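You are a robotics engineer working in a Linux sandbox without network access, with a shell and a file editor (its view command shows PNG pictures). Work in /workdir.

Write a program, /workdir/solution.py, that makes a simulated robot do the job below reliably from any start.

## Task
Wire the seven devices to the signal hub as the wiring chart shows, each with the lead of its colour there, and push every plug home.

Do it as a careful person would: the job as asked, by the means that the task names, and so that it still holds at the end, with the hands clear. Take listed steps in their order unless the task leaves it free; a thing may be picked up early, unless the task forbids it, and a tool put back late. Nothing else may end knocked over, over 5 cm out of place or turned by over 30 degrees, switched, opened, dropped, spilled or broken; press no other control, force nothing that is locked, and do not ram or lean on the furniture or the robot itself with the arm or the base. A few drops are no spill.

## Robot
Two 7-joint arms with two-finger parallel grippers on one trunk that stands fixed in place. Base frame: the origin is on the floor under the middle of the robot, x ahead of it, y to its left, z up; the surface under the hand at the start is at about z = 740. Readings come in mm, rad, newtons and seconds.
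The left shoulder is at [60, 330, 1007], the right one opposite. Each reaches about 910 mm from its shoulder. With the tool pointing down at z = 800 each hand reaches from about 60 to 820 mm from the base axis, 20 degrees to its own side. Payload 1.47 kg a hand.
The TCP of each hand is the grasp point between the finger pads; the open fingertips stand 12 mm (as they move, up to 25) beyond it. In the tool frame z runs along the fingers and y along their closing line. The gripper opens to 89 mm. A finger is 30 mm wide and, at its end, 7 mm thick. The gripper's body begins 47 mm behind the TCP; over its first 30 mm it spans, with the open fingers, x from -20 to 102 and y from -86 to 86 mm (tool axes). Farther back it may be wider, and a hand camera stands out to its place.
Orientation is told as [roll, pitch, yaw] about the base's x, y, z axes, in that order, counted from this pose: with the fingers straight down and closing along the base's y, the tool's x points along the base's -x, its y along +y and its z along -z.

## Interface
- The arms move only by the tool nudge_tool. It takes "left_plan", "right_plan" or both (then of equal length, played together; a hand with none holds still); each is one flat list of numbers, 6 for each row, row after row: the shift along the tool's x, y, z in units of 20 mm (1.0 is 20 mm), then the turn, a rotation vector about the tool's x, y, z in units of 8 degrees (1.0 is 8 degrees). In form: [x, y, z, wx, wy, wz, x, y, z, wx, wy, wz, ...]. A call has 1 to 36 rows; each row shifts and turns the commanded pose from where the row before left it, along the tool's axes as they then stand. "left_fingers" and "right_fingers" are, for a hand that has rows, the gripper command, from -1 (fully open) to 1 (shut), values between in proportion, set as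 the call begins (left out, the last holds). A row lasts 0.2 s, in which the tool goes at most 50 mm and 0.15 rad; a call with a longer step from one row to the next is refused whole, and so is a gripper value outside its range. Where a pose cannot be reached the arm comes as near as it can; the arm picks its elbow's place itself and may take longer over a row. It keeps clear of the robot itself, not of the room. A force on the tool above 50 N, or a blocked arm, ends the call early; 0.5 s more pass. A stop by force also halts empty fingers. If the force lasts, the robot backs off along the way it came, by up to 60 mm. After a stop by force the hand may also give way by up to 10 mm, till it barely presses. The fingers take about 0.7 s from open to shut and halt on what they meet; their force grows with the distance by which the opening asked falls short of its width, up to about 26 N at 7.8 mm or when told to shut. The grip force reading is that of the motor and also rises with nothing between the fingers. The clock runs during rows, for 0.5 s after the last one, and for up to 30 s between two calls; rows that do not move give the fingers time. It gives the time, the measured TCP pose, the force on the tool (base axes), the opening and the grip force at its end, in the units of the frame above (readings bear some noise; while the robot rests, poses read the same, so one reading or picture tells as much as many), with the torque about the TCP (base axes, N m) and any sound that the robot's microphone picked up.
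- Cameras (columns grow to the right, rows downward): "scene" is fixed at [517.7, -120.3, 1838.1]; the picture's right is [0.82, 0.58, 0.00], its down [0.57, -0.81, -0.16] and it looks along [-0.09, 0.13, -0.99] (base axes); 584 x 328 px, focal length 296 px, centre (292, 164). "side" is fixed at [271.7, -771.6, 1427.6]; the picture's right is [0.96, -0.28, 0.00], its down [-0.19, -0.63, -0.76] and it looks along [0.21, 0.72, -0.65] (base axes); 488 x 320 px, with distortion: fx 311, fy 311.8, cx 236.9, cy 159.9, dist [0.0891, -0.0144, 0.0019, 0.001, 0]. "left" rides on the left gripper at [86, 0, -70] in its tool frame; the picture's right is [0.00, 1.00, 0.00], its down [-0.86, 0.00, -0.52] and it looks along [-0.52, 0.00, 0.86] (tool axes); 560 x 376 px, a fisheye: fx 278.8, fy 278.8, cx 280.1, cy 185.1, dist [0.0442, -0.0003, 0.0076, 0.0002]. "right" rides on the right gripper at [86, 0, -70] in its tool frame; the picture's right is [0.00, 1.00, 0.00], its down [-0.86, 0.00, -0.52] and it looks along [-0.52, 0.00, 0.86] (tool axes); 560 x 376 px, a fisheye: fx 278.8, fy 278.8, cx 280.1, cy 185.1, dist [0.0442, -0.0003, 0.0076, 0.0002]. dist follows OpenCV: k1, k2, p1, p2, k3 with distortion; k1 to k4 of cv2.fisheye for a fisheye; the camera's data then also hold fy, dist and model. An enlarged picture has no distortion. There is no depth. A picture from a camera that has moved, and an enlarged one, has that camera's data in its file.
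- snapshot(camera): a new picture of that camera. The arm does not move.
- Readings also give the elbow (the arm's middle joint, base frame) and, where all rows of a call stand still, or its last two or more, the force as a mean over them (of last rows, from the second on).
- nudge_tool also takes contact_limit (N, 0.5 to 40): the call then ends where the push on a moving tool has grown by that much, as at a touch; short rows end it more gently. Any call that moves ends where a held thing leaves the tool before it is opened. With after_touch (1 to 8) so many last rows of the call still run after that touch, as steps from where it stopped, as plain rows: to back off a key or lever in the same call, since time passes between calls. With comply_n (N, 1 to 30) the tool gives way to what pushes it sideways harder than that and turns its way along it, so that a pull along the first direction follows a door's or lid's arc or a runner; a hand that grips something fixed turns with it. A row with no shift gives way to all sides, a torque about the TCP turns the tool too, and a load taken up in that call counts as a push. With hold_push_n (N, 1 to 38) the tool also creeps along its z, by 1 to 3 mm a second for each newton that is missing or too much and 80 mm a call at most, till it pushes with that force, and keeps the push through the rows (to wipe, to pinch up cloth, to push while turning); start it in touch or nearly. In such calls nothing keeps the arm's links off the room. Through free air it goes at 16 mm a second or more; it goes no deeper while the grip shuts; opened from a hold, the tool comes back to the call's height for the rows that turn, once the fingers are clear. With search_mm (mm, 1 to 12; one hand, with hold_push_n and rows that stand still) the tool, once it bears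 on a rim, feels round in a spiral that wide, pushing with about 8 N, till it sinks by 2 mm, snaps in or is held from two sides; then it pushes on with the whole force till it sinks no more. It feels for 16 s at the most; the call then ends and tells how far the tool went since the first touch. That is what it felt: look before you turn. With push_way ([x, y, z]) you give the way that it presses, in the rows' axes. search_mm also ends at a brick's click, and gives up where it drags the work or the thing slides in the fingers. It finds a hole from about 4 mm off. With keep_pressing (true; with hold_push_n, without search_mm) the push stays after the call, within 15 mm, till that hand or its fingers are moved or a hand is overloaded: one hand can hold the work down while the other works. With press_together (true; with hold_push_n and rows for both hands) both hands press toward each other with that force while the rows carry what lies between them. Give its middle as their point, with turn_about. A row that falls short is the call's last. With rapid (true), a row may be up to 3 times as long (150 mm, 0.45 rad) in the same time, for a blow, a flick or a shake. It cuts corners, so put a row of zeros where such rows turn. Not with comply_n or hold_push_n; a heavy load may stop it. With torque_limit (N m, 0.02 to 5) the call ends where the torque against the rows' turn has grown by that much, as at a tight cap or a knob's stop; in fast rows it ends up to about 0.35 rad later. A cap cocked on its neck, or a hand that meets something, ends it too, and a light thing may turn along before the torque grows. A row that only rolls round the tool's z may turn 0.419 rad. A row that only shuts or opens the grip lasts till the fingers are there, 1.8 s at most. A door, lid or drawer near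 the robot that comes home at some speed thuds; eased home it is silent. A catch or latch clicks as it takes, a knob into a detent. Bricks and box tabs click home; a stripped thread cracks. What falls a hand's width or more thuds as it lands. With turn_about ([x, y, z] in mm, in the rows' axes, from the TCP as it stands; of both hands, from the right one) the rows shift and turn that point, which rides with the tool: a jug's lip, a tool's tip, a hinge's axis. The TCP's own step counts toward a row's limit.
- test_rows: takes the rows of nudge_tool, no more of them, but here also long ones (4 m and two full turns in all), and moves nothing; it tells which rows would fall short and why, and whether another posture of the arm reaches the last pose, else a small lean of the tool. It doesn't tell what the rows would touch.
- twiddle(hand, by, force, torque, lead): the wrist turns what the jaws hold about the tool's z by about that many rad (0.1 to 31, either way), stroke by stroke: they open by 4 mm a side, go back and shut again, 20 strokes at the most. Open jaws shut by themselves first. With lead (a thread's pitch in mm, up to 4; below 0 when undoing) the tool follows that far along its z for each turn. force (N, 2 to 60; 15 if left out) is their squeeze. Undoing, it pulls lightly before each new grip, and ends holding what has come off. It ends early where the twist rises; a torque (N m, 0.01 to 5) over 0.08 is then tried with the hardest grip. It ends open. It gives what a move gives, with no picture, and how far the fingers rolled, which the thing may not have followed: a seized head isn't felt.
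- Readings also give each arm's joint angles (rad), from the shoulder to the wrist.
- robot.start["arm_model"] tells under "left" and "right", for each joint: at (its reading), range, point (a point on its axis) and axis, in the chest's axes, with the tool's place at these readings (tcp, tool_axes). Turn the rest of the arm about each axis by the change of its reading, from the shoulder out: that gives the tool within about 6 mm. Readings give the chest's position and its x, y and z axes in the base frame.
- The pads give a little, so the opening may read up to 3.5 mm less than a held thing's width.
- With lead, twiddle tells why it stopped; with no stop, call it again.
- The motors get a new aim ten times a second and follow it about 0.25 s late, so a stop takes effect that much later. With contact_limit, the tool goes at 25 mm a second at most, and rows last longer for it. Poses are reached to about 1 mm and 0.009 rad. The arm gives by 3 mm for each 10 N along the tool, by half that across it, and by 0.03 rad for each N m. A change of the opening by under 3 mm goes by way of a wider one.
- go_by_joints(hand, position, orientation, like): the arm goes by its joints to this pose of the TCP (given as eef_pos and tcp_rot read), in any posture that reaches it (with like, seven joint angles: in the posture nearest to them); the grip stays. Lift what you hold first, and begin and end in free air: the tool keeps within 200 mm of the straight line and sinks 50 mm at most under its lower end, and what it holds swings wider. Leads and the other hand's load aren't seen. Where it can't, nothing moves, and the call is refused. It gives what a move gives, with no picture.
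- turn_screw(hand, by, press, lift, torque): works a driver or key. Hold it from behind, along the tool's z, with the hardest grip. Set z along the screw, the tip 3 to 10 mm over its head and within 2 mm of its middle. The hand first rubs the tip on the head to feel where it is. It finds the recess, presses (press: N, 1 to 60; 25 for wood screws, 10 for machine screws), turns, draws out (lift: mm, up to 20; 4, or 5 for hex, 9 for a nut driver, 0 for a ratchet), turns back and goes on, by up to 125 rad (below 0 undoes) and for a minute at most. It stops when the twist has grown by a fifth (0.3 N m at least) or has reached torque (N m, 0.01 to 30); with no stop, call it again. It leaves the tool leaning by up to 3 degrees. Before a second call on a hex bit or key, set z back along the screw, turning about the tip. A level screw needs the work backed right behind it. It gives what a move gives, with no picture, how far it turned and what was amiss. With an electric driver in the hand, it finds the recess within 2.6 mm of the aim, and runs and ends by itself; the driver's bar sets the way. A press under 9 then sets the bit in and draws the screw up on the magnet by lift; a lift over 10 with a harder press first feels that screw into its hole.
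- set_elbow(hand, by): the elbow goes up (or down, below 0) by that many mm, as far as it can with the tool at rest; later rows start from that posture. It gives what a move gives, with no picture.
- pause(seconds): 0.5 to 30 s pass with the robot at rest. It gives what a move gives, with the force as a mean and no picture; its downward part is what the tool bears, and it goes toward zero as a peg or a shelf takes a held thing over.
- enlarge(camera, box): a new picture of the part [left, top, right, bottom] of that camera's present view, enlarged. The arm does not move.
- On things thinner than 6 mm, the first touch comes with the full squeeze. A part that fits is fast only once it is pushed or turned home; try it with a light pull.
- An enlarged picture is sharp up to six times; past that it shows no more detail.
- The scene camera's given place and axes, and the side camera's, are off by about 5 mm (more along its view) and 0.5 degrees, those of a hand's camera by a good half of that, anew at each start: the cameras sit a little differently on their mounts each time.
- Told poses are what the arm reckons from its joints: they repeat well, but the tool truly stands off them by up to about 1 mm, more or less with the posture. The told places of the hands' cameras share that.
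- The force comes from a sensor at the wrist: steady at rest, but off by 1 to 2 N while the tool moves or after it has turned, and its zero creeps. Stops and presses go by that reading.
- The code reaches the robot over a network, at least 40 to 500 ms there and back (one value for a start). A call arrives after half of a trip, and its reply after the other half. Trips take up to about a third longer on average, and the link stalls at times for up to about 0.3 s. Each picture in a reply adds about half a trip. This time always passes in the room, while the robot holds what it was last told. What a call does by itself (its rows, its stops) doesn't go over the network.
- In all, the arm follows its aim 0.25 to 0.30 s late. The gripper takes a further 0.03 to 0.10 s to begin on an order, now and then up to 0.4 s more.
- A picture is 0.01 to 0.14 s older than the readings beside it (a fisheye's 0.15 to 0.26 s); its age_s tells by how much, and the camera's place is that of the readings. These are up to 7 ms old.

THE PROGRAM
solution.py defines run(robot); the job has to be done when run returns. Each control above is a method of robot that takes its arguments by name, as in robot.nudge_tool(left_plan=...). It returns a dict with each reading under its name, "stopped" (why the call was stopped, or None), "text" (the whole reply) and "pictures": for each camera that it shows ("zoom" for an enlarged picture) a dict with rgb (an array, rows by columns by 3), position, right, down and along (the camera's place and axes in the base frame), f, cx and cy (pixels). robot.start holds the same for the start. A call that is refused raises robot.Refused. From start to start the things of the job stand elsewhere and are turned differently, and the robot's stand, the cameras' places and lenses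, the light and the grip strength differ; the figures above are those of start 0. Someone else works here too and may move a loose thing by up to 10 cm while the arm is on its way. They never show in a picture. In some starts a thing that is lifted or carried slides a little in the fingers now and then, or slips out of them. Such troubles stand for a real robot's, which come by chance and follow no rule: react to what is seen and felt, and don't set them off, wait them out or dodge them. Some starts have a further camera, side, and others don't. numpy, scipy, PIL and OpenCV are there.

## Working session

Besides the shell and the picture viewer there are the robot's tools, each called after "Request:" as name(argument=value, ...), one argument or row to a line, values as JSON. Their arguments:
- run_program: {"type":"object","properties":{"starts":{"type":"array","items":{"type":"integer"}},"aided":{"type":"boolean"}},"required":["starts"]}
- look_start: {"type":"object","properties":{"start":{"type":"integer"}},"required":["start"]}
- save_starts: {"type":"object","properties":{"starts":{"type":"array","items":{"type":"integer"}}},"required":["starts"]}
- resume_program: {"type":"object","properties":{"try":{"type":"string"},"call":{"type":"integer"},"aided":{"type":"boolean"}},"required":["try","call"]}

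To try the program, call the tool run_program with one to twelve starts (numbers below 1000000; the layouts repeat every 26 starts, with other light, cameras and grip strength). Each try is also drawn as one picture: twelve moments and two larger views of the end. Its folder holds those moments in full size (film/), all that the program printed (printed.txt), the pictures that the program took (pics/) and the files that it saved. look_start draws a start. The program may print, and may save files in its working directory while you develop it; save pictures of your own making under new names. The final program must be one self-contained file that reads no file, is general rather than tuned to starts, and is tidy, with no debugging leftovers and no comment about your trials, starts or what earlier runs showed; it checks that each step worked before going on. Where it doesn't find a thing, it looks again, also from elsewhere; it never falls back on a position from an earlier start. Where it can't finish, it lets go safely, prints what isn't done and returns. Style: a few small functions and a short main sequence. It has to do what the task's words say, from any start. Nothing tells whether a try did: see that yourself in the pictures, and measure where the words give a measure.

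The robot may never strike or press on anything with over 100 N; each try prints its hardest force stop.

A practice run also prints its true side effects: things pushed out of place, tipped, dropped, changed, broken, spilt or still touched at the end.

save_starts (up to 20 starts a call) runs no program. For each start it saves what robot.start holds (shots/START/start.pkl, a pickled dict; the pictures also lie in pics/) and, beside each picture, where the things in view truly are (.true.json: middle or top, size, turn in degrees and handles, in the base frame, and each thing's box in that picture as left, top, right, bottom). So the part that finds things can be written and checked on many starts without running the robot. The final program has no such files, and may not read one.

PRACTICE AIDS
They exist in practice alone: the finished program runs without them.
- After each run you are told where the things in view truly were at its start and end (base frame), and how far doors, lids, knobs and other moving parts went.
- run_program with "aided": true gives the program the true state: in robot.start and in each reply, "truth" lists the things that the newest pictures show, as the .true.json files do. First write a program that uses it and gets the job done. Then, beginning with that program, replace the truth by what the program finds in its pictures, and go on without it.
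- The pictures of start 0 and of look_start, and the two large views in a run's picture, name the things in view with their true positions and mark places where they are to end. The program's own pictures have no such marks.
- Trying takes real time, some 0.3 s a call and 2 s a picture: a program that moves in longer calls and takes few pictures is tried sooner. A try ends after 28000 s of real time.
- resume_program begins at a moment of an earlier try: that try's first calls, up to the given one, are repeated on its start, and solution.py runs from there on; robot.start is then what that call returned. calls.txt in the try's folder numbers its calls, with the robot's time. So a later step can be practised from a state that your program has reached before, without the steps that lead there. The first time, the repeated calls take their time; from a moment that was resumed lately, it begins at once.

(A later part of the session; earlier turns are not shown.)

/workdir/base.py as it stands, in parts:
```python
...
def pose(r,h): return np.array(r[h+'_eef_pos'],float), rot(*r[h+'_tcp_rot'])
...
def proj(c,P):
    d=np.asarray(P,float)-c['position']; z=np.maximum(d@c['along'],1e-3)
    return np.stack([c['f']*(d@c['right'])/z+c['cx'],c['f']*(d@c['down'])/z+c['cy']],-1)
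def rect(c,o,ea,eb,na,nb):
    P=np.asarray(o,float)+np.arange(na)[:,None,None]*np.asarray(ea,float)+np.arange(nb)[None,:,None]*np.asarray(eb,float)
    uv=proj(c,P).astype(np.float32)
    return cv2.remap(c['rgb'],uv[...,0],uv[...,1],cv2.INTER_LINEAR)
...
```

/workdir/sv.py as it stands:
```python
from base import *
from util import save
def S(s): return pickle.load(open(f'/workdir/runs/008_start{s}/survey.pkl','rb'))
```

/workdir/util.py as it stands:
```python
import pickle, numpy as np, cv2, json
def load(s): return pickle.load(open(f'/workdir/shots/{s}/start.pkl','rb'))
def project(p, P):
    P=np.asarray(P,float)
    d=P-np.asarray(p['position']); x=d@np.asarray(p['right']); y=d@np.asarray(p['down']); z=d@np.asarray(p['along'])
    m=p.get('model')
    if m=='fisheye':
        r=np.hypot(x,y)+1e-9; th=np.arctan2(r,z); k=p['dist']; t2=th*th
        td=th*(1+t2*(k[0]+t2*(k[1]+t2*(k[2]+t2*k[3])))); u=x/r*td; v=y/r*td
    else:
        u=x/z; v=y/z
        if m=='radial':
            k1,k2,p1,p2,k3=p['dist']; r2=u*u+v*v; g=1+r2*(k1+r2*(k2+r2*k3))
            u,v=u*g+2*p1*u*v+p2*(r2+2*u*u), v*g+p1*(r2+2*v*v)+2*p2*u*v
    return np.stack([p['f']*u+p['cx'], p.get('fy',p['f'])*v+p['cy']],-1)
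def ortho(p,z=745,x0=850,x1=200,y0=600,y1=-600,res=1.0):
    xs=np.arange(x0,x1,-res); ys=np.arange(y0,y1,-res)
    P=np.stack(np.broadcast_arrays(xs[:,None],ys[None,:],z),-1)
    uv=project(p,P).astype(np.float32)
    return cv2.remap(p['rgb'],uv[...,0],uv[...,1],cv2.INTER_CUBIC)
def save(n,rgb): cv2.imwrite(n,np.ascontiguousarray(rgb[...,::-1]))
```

View /workdir/view/a.png

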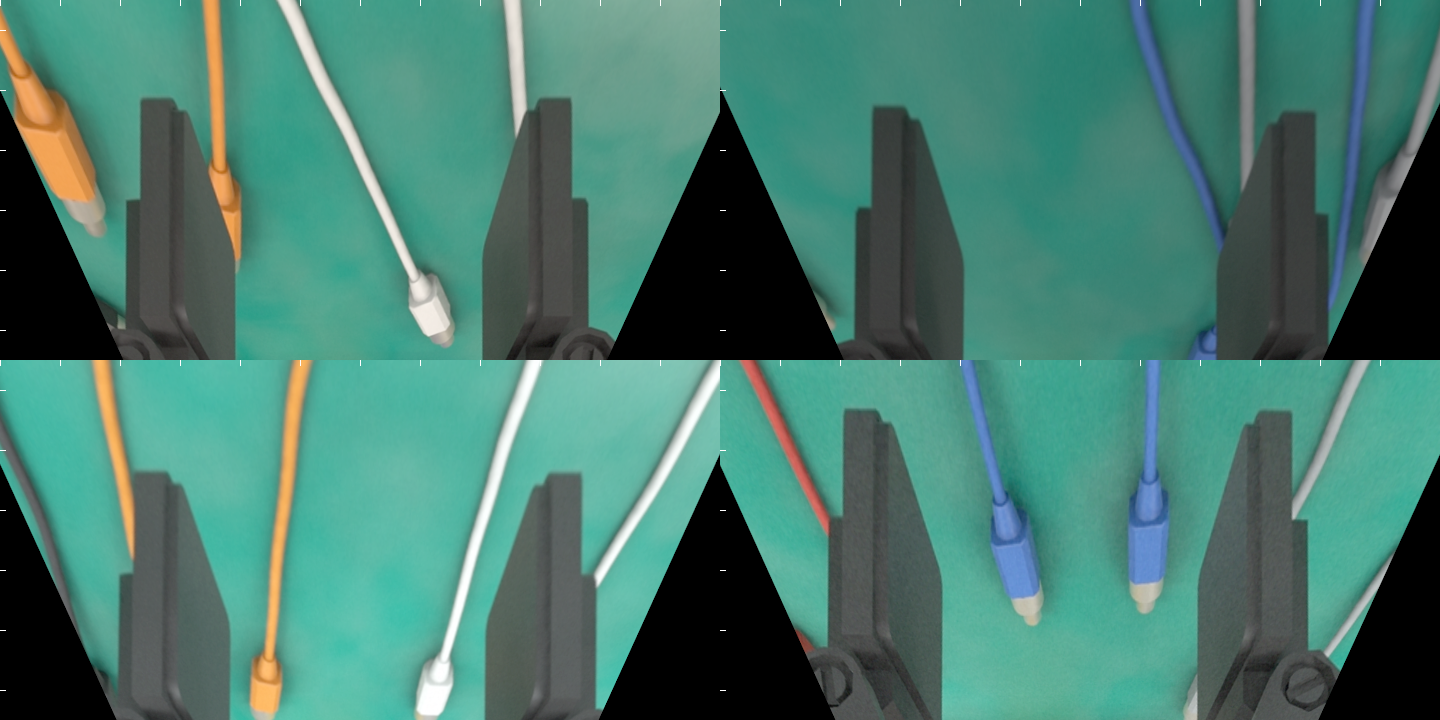

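```bash
cd /workdir; cat > cal.py <<'EOF'
from sv import *
import util
MOUNT=np.array([86.,0,-70]); 
def sample(im,uv):
    uv=np.asarray(uv,np.float32); f=uv.reshape(-1,uv.shape[-2],2)
    o=cv2.remap(im,f[...,0],f[...,1],cv2.INTER_LINEAR,borderMode=cv2.BORDER_REPLICATE)
    return o.reshape(uv.shape[:-1]+im.shape[2:])
def maximise(score,start,spread,rounds=10,n=400):
    rng=np.random.default_rng(0); mean=np.asarray(start,float); cov=np.diag(np.square(spread))
    for _ in range(rounds):
        x=rng.multivariate_normal(mean,cov,n); x[0]=mean
        best=x[np.argsort(-score(x))[:n//10]]
        cov=0.8*np.cov(best.T)*1.5+0.2*cov*0.5; mean=best.mean(0)
    return mean,float(score(mean[None])[0])
a=np.radians(31.15)
CAM=dict(position=MOUNT,right=np.array([0,1.,0]),down=np.array([-np.cos(a),0,-np.sin(a)]),along=np.array([-np.sin(a),0,np.cos(a)]))
def fit(c,w,zt=19.5,t=7,zp=1.5,xp=14):
    cam={**c,**CAM}
    g=np.log(cv2.GaussianBlur(c['rgb'].max(2).astype(np.float32),(0,0),0.8)+8)
    P=[];N=[]
    for s in (-1,1):
        for y in np.linspace(2.8,6.2,8): P.append((15,s*(w/2+y),zt)); N.append((0,0,1))
        for z in np.linspace(1,15,12): P.append((15,s*(w/2+t),zt-z)); N.append((0,s,0))
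        for x in np.linspace(-11,11,10): P.append((x,s*w/2,zt-zp)); N.append((0,-s,0))
        for z in np.linspace(5,14,6): P.append((-xp,s*w/2,zt-z)); N.append((0,-s,0))
    P=np.array(P);N=np.array(N,float)
    def score(d):
        s=0
        for k in (0.25,0.7,1.5,3):
            s=s+np.tanh((sample(g,proj(cam,P+k*N-d[:,None]))-sample(g,proj(cam,P-k*N-d[:,None])))/1.0).mean(1)
        return s/4
    return maximise(score,[0,0,0],[3,3,3])
if __name__=='__main__':
    m=[]
    for s in range(26):
        d=util.load(s)
        for h in ('left','right'):
            p,R=pose(d,h); c=d['pictures'][h]; m.append(np.r_[(c['position']-p)@R,c['along']@R])
    print(np.mean(m,0),np.std(m,0))
    C=[(S(s)['fing_'+h],h) for s in range(12) for h in ('left','right')]
    for kw in [{},dict(zp=1),dict(zp=2),dict(zp=.5),dict(t=6.7),dict(t=7.3),dict(xp=15),dict(xp=13)]:
        r=[fit(c,60,**kw) for c,h in C]
        d=np.array([x[0] for x in r]); print(kw,d.mean(0).round(2),d.std(0).round(2),np.mean([x[1] for x in r]).round(4))
        if not kw: print(np.c_[d,[x[1] for x in r],[c['state'][h+'_opening'] for c,h in C]].round(2))
EOF
python3 cal.py
```

```text
[ 8.63078441e+01  5.39915661e-02 -6.99762361e+01 -5.16889895e-01
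  8.30791877e-05  8.56059827e-01] [6.25890769e-01 6.06823204e-01 2.84066343e-01 7.08580131e-04
 8.42887107e-04 4.39326071e-04]
{} [ 1.07  0.21 -0.94] [2.17 2.02 3.07] 0.5935
[[ 2.75e+00  1.64e+00 -2.90e+00  6.30e-01  5.97e+01]
 [-4.30e-01 -1.66e+00  1.93e+00  6.00e-01  6.04e+01]
 [-1.47e+00 -2.89e+00  5.30e-01  6.30e-01  6.04e+01]
 [ 3.76e+00 -2.03e+00 -6.17e+00  5.70e-01  5.96e+01]
 [-2.55e+00 -1.98e+00 -4.70e-01  5.20e-01  6.01e+01]
 [ 7.00e-01  1.58e+00  2.60e+00  6.10e-01  6.01e+01]
 [-3.05e+00  2.74e+00  2.90e-01  6.20e-01  6.03e+01]
 [ 1.29e+00  5.50e-01 -3.71e+00  5.60e-01  6.00e+01]
 [-5.30e-01  6.00e-02  2.81e+00  6.20e-01  6.04e+01]
 [ 5.00e-01  1.70e+00 -6.70e+00  6.10e-01  6.00e+01]
 [ 6.60e-01  2.30e+00  4.25e+00  6.30e-01  6.01e+01]
 [ 4.31e+00 -4.61e+00 -5.75e+00  6.20e-01  6.01e+01]
 [ 2.25e+00  2.84e+00 -5.70e-01  5.90e-01  6.00e+01]
 [ 5.60e-01  1.75e+00 -2.60e-01  6.00e-01  5.96e+01]
 [ 5.01e+00  2.46e+00 -5.17e+00  5.60e-01  5.92e+01]
 [-2.02e+00 -6.20e-01  1.93e+00  6.20e-01  5.95e+01]
 [ 2.57e+00 -1.80e-01 -7.50e-01  6.20e-01  5.95e+01]
 [ 1.58e+00  1.73e+00  2.74e+00  5.70e-01  6.05e+01]
 [ 4.09e+00  8.00e-02 -4.60e-01  5.90e-01  5.97e+01]
 [-9.20e-01  9.80e-01 -3.20e+00  5.60e-01  5.97e+01]
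 [ 1.33e+00  5.40e-01  2.46e+00  5.90e-01  5.97e+01]
 [ 3.79e+00 -1.30e+00 -3.69e+00  5.90e-01  5.97e+01]
 [ 7.30e-01  2.27e+00 -1.13e+00  5.70e-01  6.01e+01]
 [ 7.20e-01 -3.02e+00 -1.17e+00  5.70e-01  6.01e+01]]
{'zp': 1} [ 1.05  0.2  -0.9 ] [2.17 2.02 3.08] 0.6071
{'zp': 2} [ 1.05  0.21 -0.89] [2.17 2.03 3.09] 0.5799
{'zp': 0.5} [ 0.99  0.2  -0.79] [2.17 2.02 3.07] 0.6196
{'t': 6.7} [ 0.5   0.21 -0.2 ] [2.16 2.02 3.07] 0.5679
{'t': 7.3} [ 1.54  0.2  -1.5 ] [2.19 2.03 3.09] 0.6156
{'xp': 15} [ 0.92  0.2  -0.74] [2.17 2.03 3.06] 0.5976
{'xp': 13} [ 1.15  0.21 -1.03] [2.15 2.02 3.07] 0.5795
```

```bash
cd /workdir; cat > cal2.py <<'EOF'
from cal import *
np.set_printoptions(suppress=True,linewidth=150)
def fit2(c,w,zt=19.5,t=7.3,zp=0.5,xp=15,yi=0,x0=15,free=None):
    cam={**c,**CAM}
    g=np.log(cv2.GaussianBlur(c['rgb'].max(2).astype(np.float32),(0,0),0.8)+8)
    P=[];N=[]
    for s in (-1,1):
        for y in np.linspace(2.8,6.2,8): P.append((x0,s*(w/2+y),zt)); N.append((0,0,1))
        for z in np.linspace(1,15,12): P.append((x0,s*(w/2+t),zt-z)); N.append((0,s,0))
        for x in np.linspace(-11,11,10): P.append((x,s*(w/2+yi),zt-zp)); N.append((0,-s,0))
        for z in np.linspace(5,14,6): P.append((-xp,s*(w/2+yi),zt-z)); N.append((0,-s,0))
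    P=np.array(P);N=np.array(N,float)
    def score(d):
        s=0
        for k in (0.25,0.7,1.5,3):
            s=s+np.tanh((sample(g,proj(cam,P+k*N-d[:,None]))-sample(g,proj(cam,P-k*N-d[:,None])))/1.0).mean(1)
        return s/4
    return maximise(score,[0,0,0],[3,3,3],n=200)
if __name__=='__main__':
    C=[(S(s)['fing_'+h],h) for s in range(12) for h in ('left','right')]
    from scipy.optimize import minimize
    def f(v):
        r=[fit2(c,60,t=v[0],zp=v[1],xp=v[2],yi=v[3]) for c,h in C[::2]]
        return -np.mean([x[1] for x in r])
    o=minimize(f,[7.3,0.5,15,0],method='Nelder-Mead',options=dict(maxfev=80,initial_simplex=np.array([7.3,.5,15,0])+np.r_[np.zeros((1,4)),np.diag([.3,.7,1,.3])]))
    print(o.x,o.fun); v=o.x
    d=np.array([fit2(c,60,t=v[0],zp=v[1],xp=v[2],yi=v[3])[0] for c,h in C]); print(d.mean(0),d.std(0))
    np.save('delta.npy',d)
EOF
time python3 cal2.py
python3 -c "
from sv import *
d=np.load('delta.npy'); d-=d.mean(0)
ims=[]
for s in (0,2,4):
  D=S(s)
  for n in ('rowa_left','rowb_left','rowa_right','rowb_right'):
    h=n[5:]; c=dict(D[n]); p,R=pose(c['state'],h); c['position']=c['position']+R@d[2*s+(h=='right')]
    ims.append(rect(c,[D['face']-1,c['position'][1]+200,820],[0,0,-.5],[0,-.5,0],180,800))
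save('view/a.png',np.vstack([np.hstack(ims[j:j+2]) for j in range(0,12,2)]))
"
```

```text
[ 6.76554145 -1.89141182 16.29756152  0.1910578 ] -0.6510978390773138
[0.21074502 0.20356915 0.3089762 ] [2.17013381 2.02861239 3.08329981]
real	0m53.554s
user	0m52.576s
sys	0m0.938s
```

View /workdir/view/a.png

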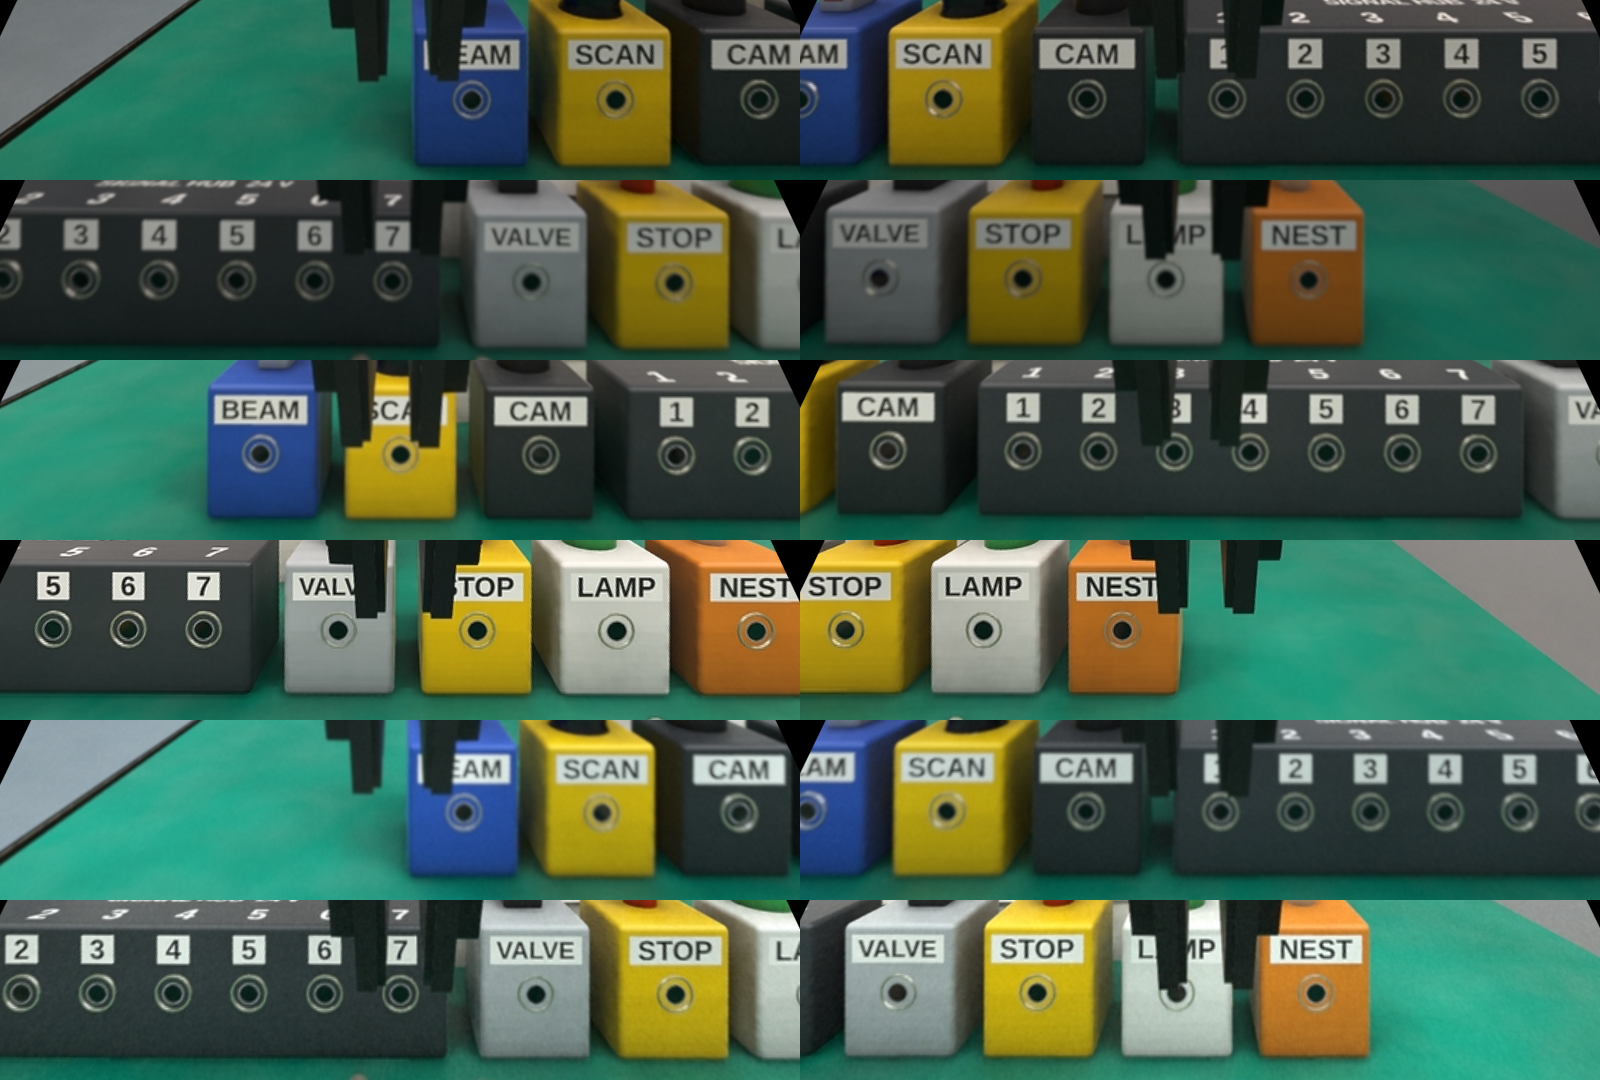

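```bash
cd /workdir; mkdir -p src; cat > src/a_core.py <<'EOF'
"""Wires seven devices to the signal hub as the wiring chart shows."""
from dataclasses import dataclass
from itertools import permutations

import cv2
import numpy as np
from scipy.optimize import linear_sum_assignment
from scipy.spatial.transform import Rotation

# Lengths are in mm and angles in rad; places are in the base frame unless said otherwise.
X, Y, Z = np.eye(3)
TABLE = 740.0
SOCKET_HEIGHT = 33.0
FINGER_TIP = 25.6          # nearly shut fingertips beyond the TCP
FULL_OPENING = 88.9
TILT = 0.17                # the hand leans back from the devices by this much
CAMERA_MOUNT = dict(position=np.array([86.3, 0, -70.0]), right=Y,
                    down=np.array([-0.856, 0, -0.517]), along=np.array([-0.517, 0, 0.856]))


class Trouble(Exception):
    """A step did not work."""


# ---------------------------------------------------------------- geometry and pictures

def tool_axes(yaw=0.0, tilt=TILT, roll=0.0):
    return Rotation.from_euler("xyz", [roll, -tilt, yaw]).as_matrix() @ np.diag([-1.0, 1.0, -1.0])


def heading(yaw):
    return np.array([np.cos(yaw), np.sin(yaw), 0.0])


def wrap(angle):
    return (angle + np.pi) % (2 * np.pi) - np.pi


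def project(camera, points):
    d = np.asarray(points, float) - camera["position"]
    scale = camera["f"] / np.maximum(d @ camera["along"], 1e-3)
    return np.stack([scale * (d @ camera["right"]) + camera["cx"], scale * (d @ camera["down"]) + camera["cy"]], -1)


def sample(image, pixels, outside=None):
    """The image's values at (..., n, 2) pixel places."""
    flat = np.asarray(pixels, np.float32).reshape(-1, pixels.shape[-2], 2)
    border = cv2.BORDER_REPLICATE if outside is None else cv2.BORDER_CONSTANT
    values = cv2.remap(image, flat[..., 0], flat[..., 1], cv2.INTER_LINEAR, borderMode=border,
                       borderValue=(outside or 0,) * 4)
    return values.reshape(pixels.shape[:-1] + image.shape[2:])


def grid(origin, down, right, shape):
    return origin + np.arange(shape[0])[:, None, None] * down + np.arange(shape[1])[None, :, None] * right


def blur(image, sigma):
    return cv2.GaussianBlur(image.astype(np.float32), (0, 0), sigma)


def maximise(score, start, spread, rounds=10, tries=300):
    """Cross-entropy search; score rates a whole array of guesses at once."""
    rng = np.random.default_rng(0)
    mean, cov = np.asarray(start, float), np.diag(np.square(spread))
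    for _ in range(rounds):
        guesses = rng.multivariate_normal(mean, cov, tries)
        best = guesses[np.argsort(-score(guesses))[:tries // 10]]
        mean, cov = best.mean(0), 1.2 * np.cov(best.T) + 0.1 * cov
    return mean, float(score(mean[None])[0])


# ---------------------------------------------------------------- the hands

def plan_rows(position, axes, waypoints, step):
    """Rows of nudge_tool that lead through (position, axes) waypoints."""
    rows = []
    for goal, goal_axes in waypoints:
        turn = Rotation.from_matrix(axes.T @ goal_axes).as_rotvec()
        count = int(np.ceil(max(np.linalg.norm(goal - position) / step, np.linalg.norm(turn) / 0.14, 1e-6)))
        for _ in range(count):
            rows.append(np.r_[axes.T @ (goal - position) / 20, turn / np.radians(8)] / count)
            axes = axes @ Rotation.from_rotvec(turn / count).as_matrix()
        position = goal
    return rows


def finger_command(opening):
    return float(np.clip(1 - 2 * opening / FULL_OPENING, -1, 1))


class Hand:
    def __init__(self, robot, name):
        self.robot, self.name = robot, name
        self.side = 1 if name == "left" else -1
        self.camera_error = np.zeros(3)
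        self.lens = robot.start["pictures"][name]
        self.read(robot.start)

    def read(self, reply):
        roll, pitch, yaw = reply[self.name + "_tcp_rot"]
        self.position = np.array(reply[self.name + "_eef_pos"], float)
        self.axes = tool_axes(yaw, -pitch, roll)
        self.opening = reply[self.name + "_opening"]
        self.force = np.array(reply[self.name + "_ft_force"], float)

    def move(self, *waypoints, opening=None, step=45, rest=0, **options):
        """Goes through the waypoints; tells why it stopped early, else None."""
        return move_hands({self: waypoints}, opening, step, rest, **options)

    def shift(self, by, **options):
        return self.move((self.position + by, self.axes), **options)

    def look(self, point, radius):
        """An enlarged picture of the surroundings of a point, with the camera's true place."""
        ray = self.axes.T @ (point - self.position) - CAMERA_MOUNT["position"]
        across = np.array([ray @ CAMERA_MOUNT["right"], ray @ CAMERA_MOUNT["down"]])
        angle = np.arctan2(np.linalg.norm(across), ray @ CAMERA_MOUNT["along"])
        size = np.array(self.lens["rgb"].shape[1::-1])
        half = min(self.lens["f"] * np.arctan(radius / np.linalg.norm(ray)), size[1] / 2)
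        centre = [self.lens["cx"], self.lens["cy"]] + self.lens["f"] * angle * across / (np.linalg.norm(across) + 1e-9)
        centre = np.clip(centre, half, size - half)
        box = [int(round(v)) for v in np.r_[centre - half, centre + half]]
        picture = self.robot.enlarge(camera=self.name, box=box)["pictures"]["zoom"]
        return {**picture, "position": picture["position"] + self.axes @ self.camera_error}


def move_hands(ways, opening=None, step=45, rest=0, **options):
    """Moves one or both hands through their waypoints, then rests for some rows."""
    plans = {hand: plan_rows(hand.position, hand.axes, way, step) for hand, way in ways.items()}
    count = max(1, max(len(rows) for rows in plans.values()) + rest)
    for first in range(0, count, 36):
        arguments = dict(options)
        for hand, rows in plans.items():
            rows = (rows + [np.zeros(6)] * count)[first:min(first + 36, count)]
            arguments[hand.name + "_plan"] = np.concatenate(rows).tolist()
            if opening is not None:
                arguments[hand.name + "_fingers"] = finger_command(opening)
        reply = hand.robot.nudge_tool(**arguments)
        for hand in plans:
            hand.read(reply)
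        if reply["stopped"]:
            break
    return reply["stopped"]


def find_camera_error(picture):
    """How far the camera sits off its told place (tool axes), from the outline of the fingers 60 mm apart."""
    camera = {**picture, **CAMERA_MOUNT}
    image = np.log(blur(picture["rgb"].max(2), 0.8) + 8)
    edges = []
    for s in (-1, 1):
        edges += [(15, s * y, 19.5, 0, 0, 1) for y in np.linspace(32.8, 36.2, 8)]
        edges += [(15, s * 36.75, z, 0, s, 0) for z in np.linspace(4.5, 18.5, 12)]
        edges += [(x, s * 30.2, 21.4, 0, -s, 0) for x in np.linspace(-11, 11, 10)]
        edges += [(-16.3, s * 30.2, z, 0, -s, 0) for z in np.linspace(5.5, 14.5, 6)]
    points, normals = np.hsplit(np.array(edges), 2)

    def contrast(errors):
        def seen(offset):
            return sample(image, project(camera, points + offset * normals - errors[:, None]))
        return np.mean([np.tanh(seen(k) - seen(-k)).mean(1) for k in (0.25, 0.7, 1.5, 3)], 0)

    return maximise(contrast, [0, 0, 0], [3, 3, 3])


EOF
cat > src/b_row.py <<'EOF'
# ---------------------------------------------------------------- the row of sockets

@dataclass
class Socket:
    centre: np.ndarray
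    label: np.ndarray
    lead: str = None


def is_mat(rgb):
    r, g, b = np.moveaxis(rgb.astype(np.float32), -1, 0)
    return (g > 1.2 * r + 4) & (g > b)


def find_front(pictures):
    """The x at which the mat ends at the feet of hub and devices, and the y of the middle of their row."""
    points = grid(np.array([450, 650, TABLE]), X, -2 * Y, (400, 650))
    mat = seen = 0
    for picture in pictures:
        pixels = project(picture, points)
        inside = sample(np.ones(picture["rgb"].shape[:2], np.float32), pixels, 0) > 0.99
        mat, seen = mat + (is_mat(sample(picture["rgb"], pixels)) & inside), seen + inside
    mat = (mat > 0).astype(np.float32)
    drop = cv2.filter2D(mat, -1, np.r_[np.ones(12), -np.ones(12)][:, None] / 12) * (seen > 0)
    row = int(np.argmax(drop.sum(1)))
    feet = np.flatnonzero(drop[row] > 0.7)
    if len(feet) < 100:
        raise Trouble("the hub and the devices are not in view")
    return points[row, 0, 0], points[0, np.percentile(feet, [3, 97]).astype(int), 1].mean()


def ring_contrast(camera, centres):
    """How well a socket's dark hole and metal ring fit the picture at each of the given centres."""
    image = np.log(blur(camera["rgb"].mean(2), 0.7) + 10)
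    turn = np.linspace(0, 2 * np.pi, 32, endpoint=False)
    spokes = np.cos(turn)[:, None] * Y + np.sin(turn)[:, None] * Z

    def seen(radius):
        return sample(image, project(camera, centres[:, None] + radius * spokes))

    hole = np.tanh(2 * (seen(5.3) - seen(3.5)))
    ring = np.tanh(3 * np.abs(2 * seen(8.4) - seen(7.0) - seen(9.8)) - 3 * np.abs(seen(7.0) - seen(9.8)))
    return hole.mean(1) + ring.mean(1)


def find_sockets(pictures, front):
    """The sockets in the pictures from left to right, each with the label over it."""
    found = []
    for picture in pictures:
        corner = np.array([front, picture["position"][1] + 165, TABLE + SOCKET_HEIGHT + 6])
        centres = grid(corner, -0.5 * Z, -0.5 * Y, (25, 660))
        score = ring_contrast(picture, centres.reshape(-1, 3)).reshape(centres.shape[:2]).astype(np.float32)
        peaks = (score == cv2.dilate(score, np.ones((49, 81)))) & (score > 0.6)
        for centre in centres[peaks]:
            label = grid(centre + 29 * Z + 23 * Y, -0.25 * Z, -0.25 * Y, (52, 184))
            aside = abs(centre[1] - picture["position"][1])
            found.append((aside, Socket(centre, sample(picture["rgb"], project(picture, label)).mean(2))))
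    sockets = []
    for _, socket in sorted(found, key=lambda entry: entry[0]):
        if all(abs(socket.centre[1] - other.centre[1]) > 20 for other in sockets):
            sockets.append(socket)
    return sorted(sockets, key=lambda socket: -socket.centre[1])


EOF
cat > t1.py <<'EOF'
exec(open('src/a_core.py').read()+open('src/b_row.py').read())
from sv import S,pose
np.set_printoptions(suppress=True,linewidth=200,precision=1)
for s in range(12):
    D=S(s); e={h:find_camera_error(D['fing_'+h])[0] for h in ('left','right')}
    def C(n):
        h=n.split('_')[1]; c=dict(D[n]); c['position']=c['position']+pose(c['state'],h)[1]@e[h]; return c
    f,y=find_front([C('first_left'),C('first_right')])
    so=find_sockets([C(n) for n in ('rowa_left','rowb_left','rowa_right','rowb_right')],f)
    c=np.array([k.centre for k in so])
    print(s,f,y,len(so),c[0,1].round(),-np.diff(c[:,1]),c[:,2].mean().round(1),c[:,2].std().round(1))
EOF
time python3 t1.py
```

```text
0 639.0 -58.0 14 328.0 [72.  65.8 70.5 39.5 39.5 30.3 39.  39.5 39.  70.  65.4 71.5 72. ] 769.2 0.5
1 687.0 -111.0 14 276.0 [66.8 71.  70.  38.5 33.1 39.  39.  39.  39.  64.2 71.5 71.5 71. ] 770.7 0.4
2 739.0 41.0 14 432.0 [72.5 72.5 66.5 39.5 39.  39.5 39.  39.5 30.6 70.  71.5 72.5 66.9] 769.8 0.9
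3 633.0 -135.0 14 276.0 [71.  70.5 69.  39.  33.1 38.  38.5 38.  38.5 66.9 70.  71.  70. ] 771.2 0.9
4 633.0 -28.0 14 327.0 [69.5 69.9 68.  38.  38.  37.8 38.5 38.  38.5 68.5 68.6 70.5 70.5] 772.2 0.6
5 635.0 -76.0 14 327.0 [71.  66.7 69.5 38.5 38.5 35.8 38.5 38.5 38.5 68.5 68.7 70.5 70.5] 771.4 0.4
6 637.0 -6.0 14 378.0 [71.5 65.7 70.  39.  39.  39.  38.5 34.6 39.  69.5 72.  66.1 71.5] 770.2 0.4
7 581.0 20.0 14 377.0 [70.  69.6 68.  38.  38.  38.  38.  39.4 38.  68.  70.  69.9 70. ] 773.3 0.7
8 688.0 -111.0 14 276.0 [66.3 72.  70.  39.  32.6 39.  39.  38.5 39.  66.  71.5 71.5 71.5] 770.6 0.9
9 631.0 -77.0 14 279.0 [69.1 70.  68.  38.  40.7 38.  38.  38.  38.  68.2 69.5 70.  70. ] 772.3 0.6
10 688.0 45.0 14 378.0 [71.5 68.5 69.5 39.  39.  39.5 39.  31.  39.  70.5 72.  65.3 72. ] 770.5 1.1
11 736.0 24.0 14 427.0 [72.  72.  63.6 38.5 39.5 39.  39.  39.  30.4 69.5 71.5 71.5 66.6] 770.5 0.5
real	0m15.995s
user	0m13.834s
sys	0m2.614s
```

```bash
cd /workdir; ls; cat src/a_core.py; cat src/b_row.py
```

```text
base.py
cal.py
cal2.py
delta.npy
mont.py
pics
runs
shots
solution.py
src
start0
sv.py
t1.py
util.py
view
"""Wires seven devices to the signal hub as the wiring chart shows."""
from dataclasses import dataclass
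from itertools import permutations

import cv2
import numpy as np
from scipy.optimize import linear_sum_assignment
from scipy.spatial.transform import Rotation

# Lengths are in mm and angles in rad; places are in the base frame unless said otherwise.
X, Y, Z = np.eye(3)
TABLE = 740.0
SOCKET_HEIGHT = 33.0
FINGER_TIP = 25.6          # nearly shut fingertips beyond the TCP
FULL_OPENING = 88.9
TILT = 0.17                # the hand leans back from the devices by this much
CAMERA_MOUNT = dict(position=np.array([86.3, 0, -70.0]), right=Y,
                    down=np.array([-0.856, 0, -0.517]), along=np.array([-0.517, 0, 0.856]))


class Trouble(Exception):
    """A step did not work."""


# ---------------------------------------------------------------- geometry and pictures

def tool_axes(yaw=0.0, tilt=TILT, roll=0.0):
    return Rotation.from_euler("xyz", [roll, -tilt, yaw]).as_matrix() @ np.diag([-1.0, 1.0, -1.0])


def heading(yaw):
    return np.array([np.cos(yaw), np.sin(yaw), 0.0])


def wrap(angle):
    return (angle + np.pi) % (2 * np.pi) - np.pi


def project(camera, points):
    d = np.asarray(points, float) - camera["position"]
    scale = camera["f"] / np.maximum(d @ camera["along"], 1e-3)
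    return np.stack([scale * (d @ camera["right"]) + camera["cx"], scale * (d @ camera["down"]) + camera["cy"]], -1)


def sample(image, pixels, outside=None):
    """The image's values at (..., n, 2) pixel places."""
    flat = np.asarray(pixels, np.float32).reshape(-1, pixels.shape[-2], 2)
    border = cv2.BORDER_REPLICATE if outside is None else cv2.BORDER_CONSTANT
    values = cv2.remap(image, flat[..., 0], flat[..., 1], cv2.INTER_LINEAR, borderMode=border,
                       borderValue=(outside or 0,) * 4)
    return values.reshape(pixels.shape[:-1] + image.shape[2:])


def grid(origin, down, right, shape):
    return origin + np.arange(shape[0])[:, None, None] * down + np.arange(shape[1])[None, :, None] * right


def blur(image, sigma):
    return cv2.GaussianBlur(image.astype(np.float32), (0, 0), sigma)


def maximise(score, start, spread, rounds=10, tries=300):
    """Cross-entropy search; score rates a whole array of guesses at once."""
    rng = np.random.default_rng(0)
    mean, cov = np.asarray(start, float), np.diag(np.square(spread))
    for _ in range(rounds):
        guesses = rng.multivariate_normal(mean, cov, tries)
        best = guesses[np.argsort(-score(guesses))[:tries // 10]]
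        mean, cov = best.mean(0), 1.2 * np.cov(best.T) + 0.1 * cov
    return mean, float(score(mean[None])[0])


# ---------------------------------------------------------------- the hands

def plan_rows(position, axes, waypoints, step):
    """Rows of nudge_tool that lead through (position, axes) waypoints."""
    rows = []
    for goal, goal_axes in waypoints:
        turn = Rotation.from_matrix(axes.T @ goal_axes).as_rotvec()
        count = int(np.ceil(max(np.linalg.norm(goal - position) / step, np.linalg.norm(turn) / 0.14, 1e-6)))
        for _ in range(count):
            rows.append(np.r_[axes.T @ (goal - position) / 20, turn / np.radians(8)] / count)
            axes = axes @ Rotation.from_rotvec(turn / count).as_matrix()
        position = goal
    return rows


def finger_command(opening):
    return float(np.clip(1 - 2 * opening / FULL_OPENING, -1, 1))


class Hand:
    def __init__(self, robot, name):
        self.robot, self.name = robot, name
        self.side = 1 if name == "left" else -1
        self.camera_error = np.zeros(3)
        self.lens = robot.start["pictures"][name]
        self.read(robot.start)

    def read(self, reply):
        roll, pitch, yaw = reply[self.name + "_tcp_rot"]
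        self.position = np.array(reply[self.name + "_eef_pos"], float)
        self.axes = tool_axes(yaw, -pitch, roll)
        self.opening = reply[self.name + "_opening"]
        self.force = np.array(reply[self.name + "_ft_force"], float)

    def move(self, *waypoints, opening=None, step=45, rest=0, **options):
        """Goes through the waypoints; tells why it stopped early, else None."""
        return move_hands({self: waypoints}, opening, step, rest, **options)

    def shift(self, by, **options):
        return self.move((self.position + by, self.axes), **options)

    def look(self, point, radius):
        """An enlarged picture of the surroundings of a point, with the camera's true place."""
        ray = self.axes.T @ (point - self.position) - CAMERA_MOUNT["position"]
        across = np.array([ray @ CAMERA_MOUNT["right"], ray @ CAMERA_MOUNT["down"]])
        angle = np.arctan2(np.linalg.norm(across), ray @ CAMERA_MOUNT["along"])
        size = np.array(self.lens["rgb"].shape[1::-1])
        half = min(self.lens["f"] * np.arctan(radius / np.linalg.norm(ray)), size[1] / 2)
        centre = [self.lens["cx"], self.lens["cy"]] + self.lens["f"] * angle * across / (np.linalg.norm(across) + 1e-9)
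        centre = np.clip(centre, half, size - half)
        box = [int(round(v)) for v in np.r_[centre - half, centre + half]]
        picture = self.robot.enlarge(camera=self.name, box=box)["pictures"]["zoom"]
        return {**picture, "position": picture["position"] + self.axes @ self.camera_error}


def move_hands(ways, opening=None, step=45, rest=0, **options):
    """Moves one or both hands through their waypoints, then rests for some rows."""
    plans = {hand: plan_rows(hand.position, hand.axes, way, step) for hand, way in ways.items()}
    count = max(1, max(len(rows) for rows in plans.values()) + rest)
    for first in range(0, count, 36):
        arguments = dict(options)
        for hand, rows in plans.items():
            rows = (rows + [np.zeros(6)] * count)[first:min(first + 36, count)]
            arguments[hand.name + "_plan"] = np.concatenate(rows).tolist()
            if opening is not None:
                arguments[hand.name + "_fingers"] = finger_command(opening)
        reply = hand.robot.nudge_tool(**arguments)
        for hand in plans:
            hand.read(reply)
        if reply["stopped"]:
            break
    return reply["stopped"]


def find_camera_error(picture):
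    """How far the camera sits off its told place (tool axes), from the outline of the fingers 60 mm apart."""
    camera = {**picture, **CAMERA_MOUNT}
    image = np.log(blur(picture["rgb"].max(2), 0.8) + 8)
    edges = []
    for s in (-1, 1):
        edges += [(15, s * y, 19.5, 0, 0, 1) for y in np.linspace(32.8, 36.2, 8)]
        edges += [(15, s * 36.75, z, 0, s, 0) for z in np.linspace(4.5, 18.5, 12)]
        edges += [(x, s * 30.2, 21.4, 0, -s, 0) for x in np.linspace(-11, 11, 10)]
        edges += [(-16.3, s * 30.2, z, 0, -s, 0) for z in np.linspace(5.5, 14.5, 6)]
    points, normals = np.hsplit(np.array(edges), 2)

    def contrast(errors):
        def seen(offset):
            return sample(image, project(camera, points + offset * normals - errors[:, None]))
        return np.mean([np.tanh(seen(k) - seen(-k)).mean(1) for k in (0.25, 0.7, 1.5, 3)], 0)

    return maximise(contrast, [0, 0, 0], [3, 3, 3])


# ---------------------------------------------------------------- the row of sockets

@dataclass
class Socket:
    centre: np.ndarray
    label: np.ndarray
    lead: str = None


def is_mat(rgb):
    r, g, b = np.moveaxis(rgb.astype(np.float32), -1, 0)
    return (g > 1.2 * r + 4) & (g > b)


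def find_front(pictures):
    """The x at which the mat ends at the feet of hub and devices, and the y of the middle of their row."""
    points = grid(np.array([450, 650, TABLE]), X, -2 * Y, (400, 650))
    mat = seen = 0
    for picture in pictures:
        pixels = project(picture, points)
        inside = sample(np.ones(picture["rgb"].shape[:2], np.float32), pixels, 0) > 0.99
        mat, seen = mat + (is_mat(sample(picture["rgb"], pixels)) & inside), seen + inside
    mat = (mat > 0).astype(np.float32)
    drop = cv2.filter2D(mat, -1, np.r_[np.ones(12), -np.ones(12)][:, None] / 12) * (seen > 0)
    row = int(np.argmax(drop.sum(1)))
    feet = np.flatnonzero(drop[row] > 0.7)
    if len(feet) < 100:
        raise Trouble("the hub and the devices are not in view")
    return points[row, 0, 0], points[0, np.percentile(feet, [3, 97]).astype(int), 1].mean()


def ring_contrast(camera, centres):
    """How well a socket's dark hole and metal ring fit the picture at each of the given centres."""
    image = np.log(blur(camera["rgb"].mean(2), 0.7) + 10)
    turn = np.linspace(0, 2 * np.pi, 32, endpoint=False)
    spokes = np.cos(turn)[:, None] * Y + np.sin(turn)[:, None] * Z

    def seen(radius):
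        return sample(image, project(camera, centres[:, None] + radius * spokes))

    hole = np.tanh(2 * (seen(5.3) - seen(3.5)))
    ring = np.tanh(3 * np.abs(2 * seen(8.4) - seen(7.0) - seen(9.8)) - 3 * np.abs(seen(7.0) - seen(9.8)))
    return hole.mean(1) + ring.mean(1)


def find_sockets(pictures, front):
    """The sockets in the pictures from left to right, each with the label over it."""
    found = []
    for picture in pictures:
        corner = np.array([front, picture["position"][1] + 165, TABLE + SOCKET_HEIGHT + 6])
        centres = grid(corner, -0.5 * Z, -0.5 * Y, (25, 660))
        score = ring_contrast(picture, centres.reshape(-1, 3)).reshape(centres.shape[:2]).astype(np.float32)
        peaks = (score == cv2.dilate(score, np.ones((49, 81)))) & (score > 0.6)
        for centre in centres[peaks]:
            label = grid(centre + 29 * Z + 23 * Y, -0.25 * Z, -0.25 * Y, (52, 184))
            aside = abs(centre[1] - picture["position"][1])
            found.append((aside, Socket(centre, sample(picture["rgb"], project(picture, label)).mean(2))))
    sockets = []
    for _, socket in sorted(found, key=lambda entry: entry[0]):
        if all(abs(socket.centre[1] - other.centre[1]) > 20 for other in sockets):
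            sockets.append(socket)
    return sorted(sockets, key=lambda socket: -socket.centre[1])
```

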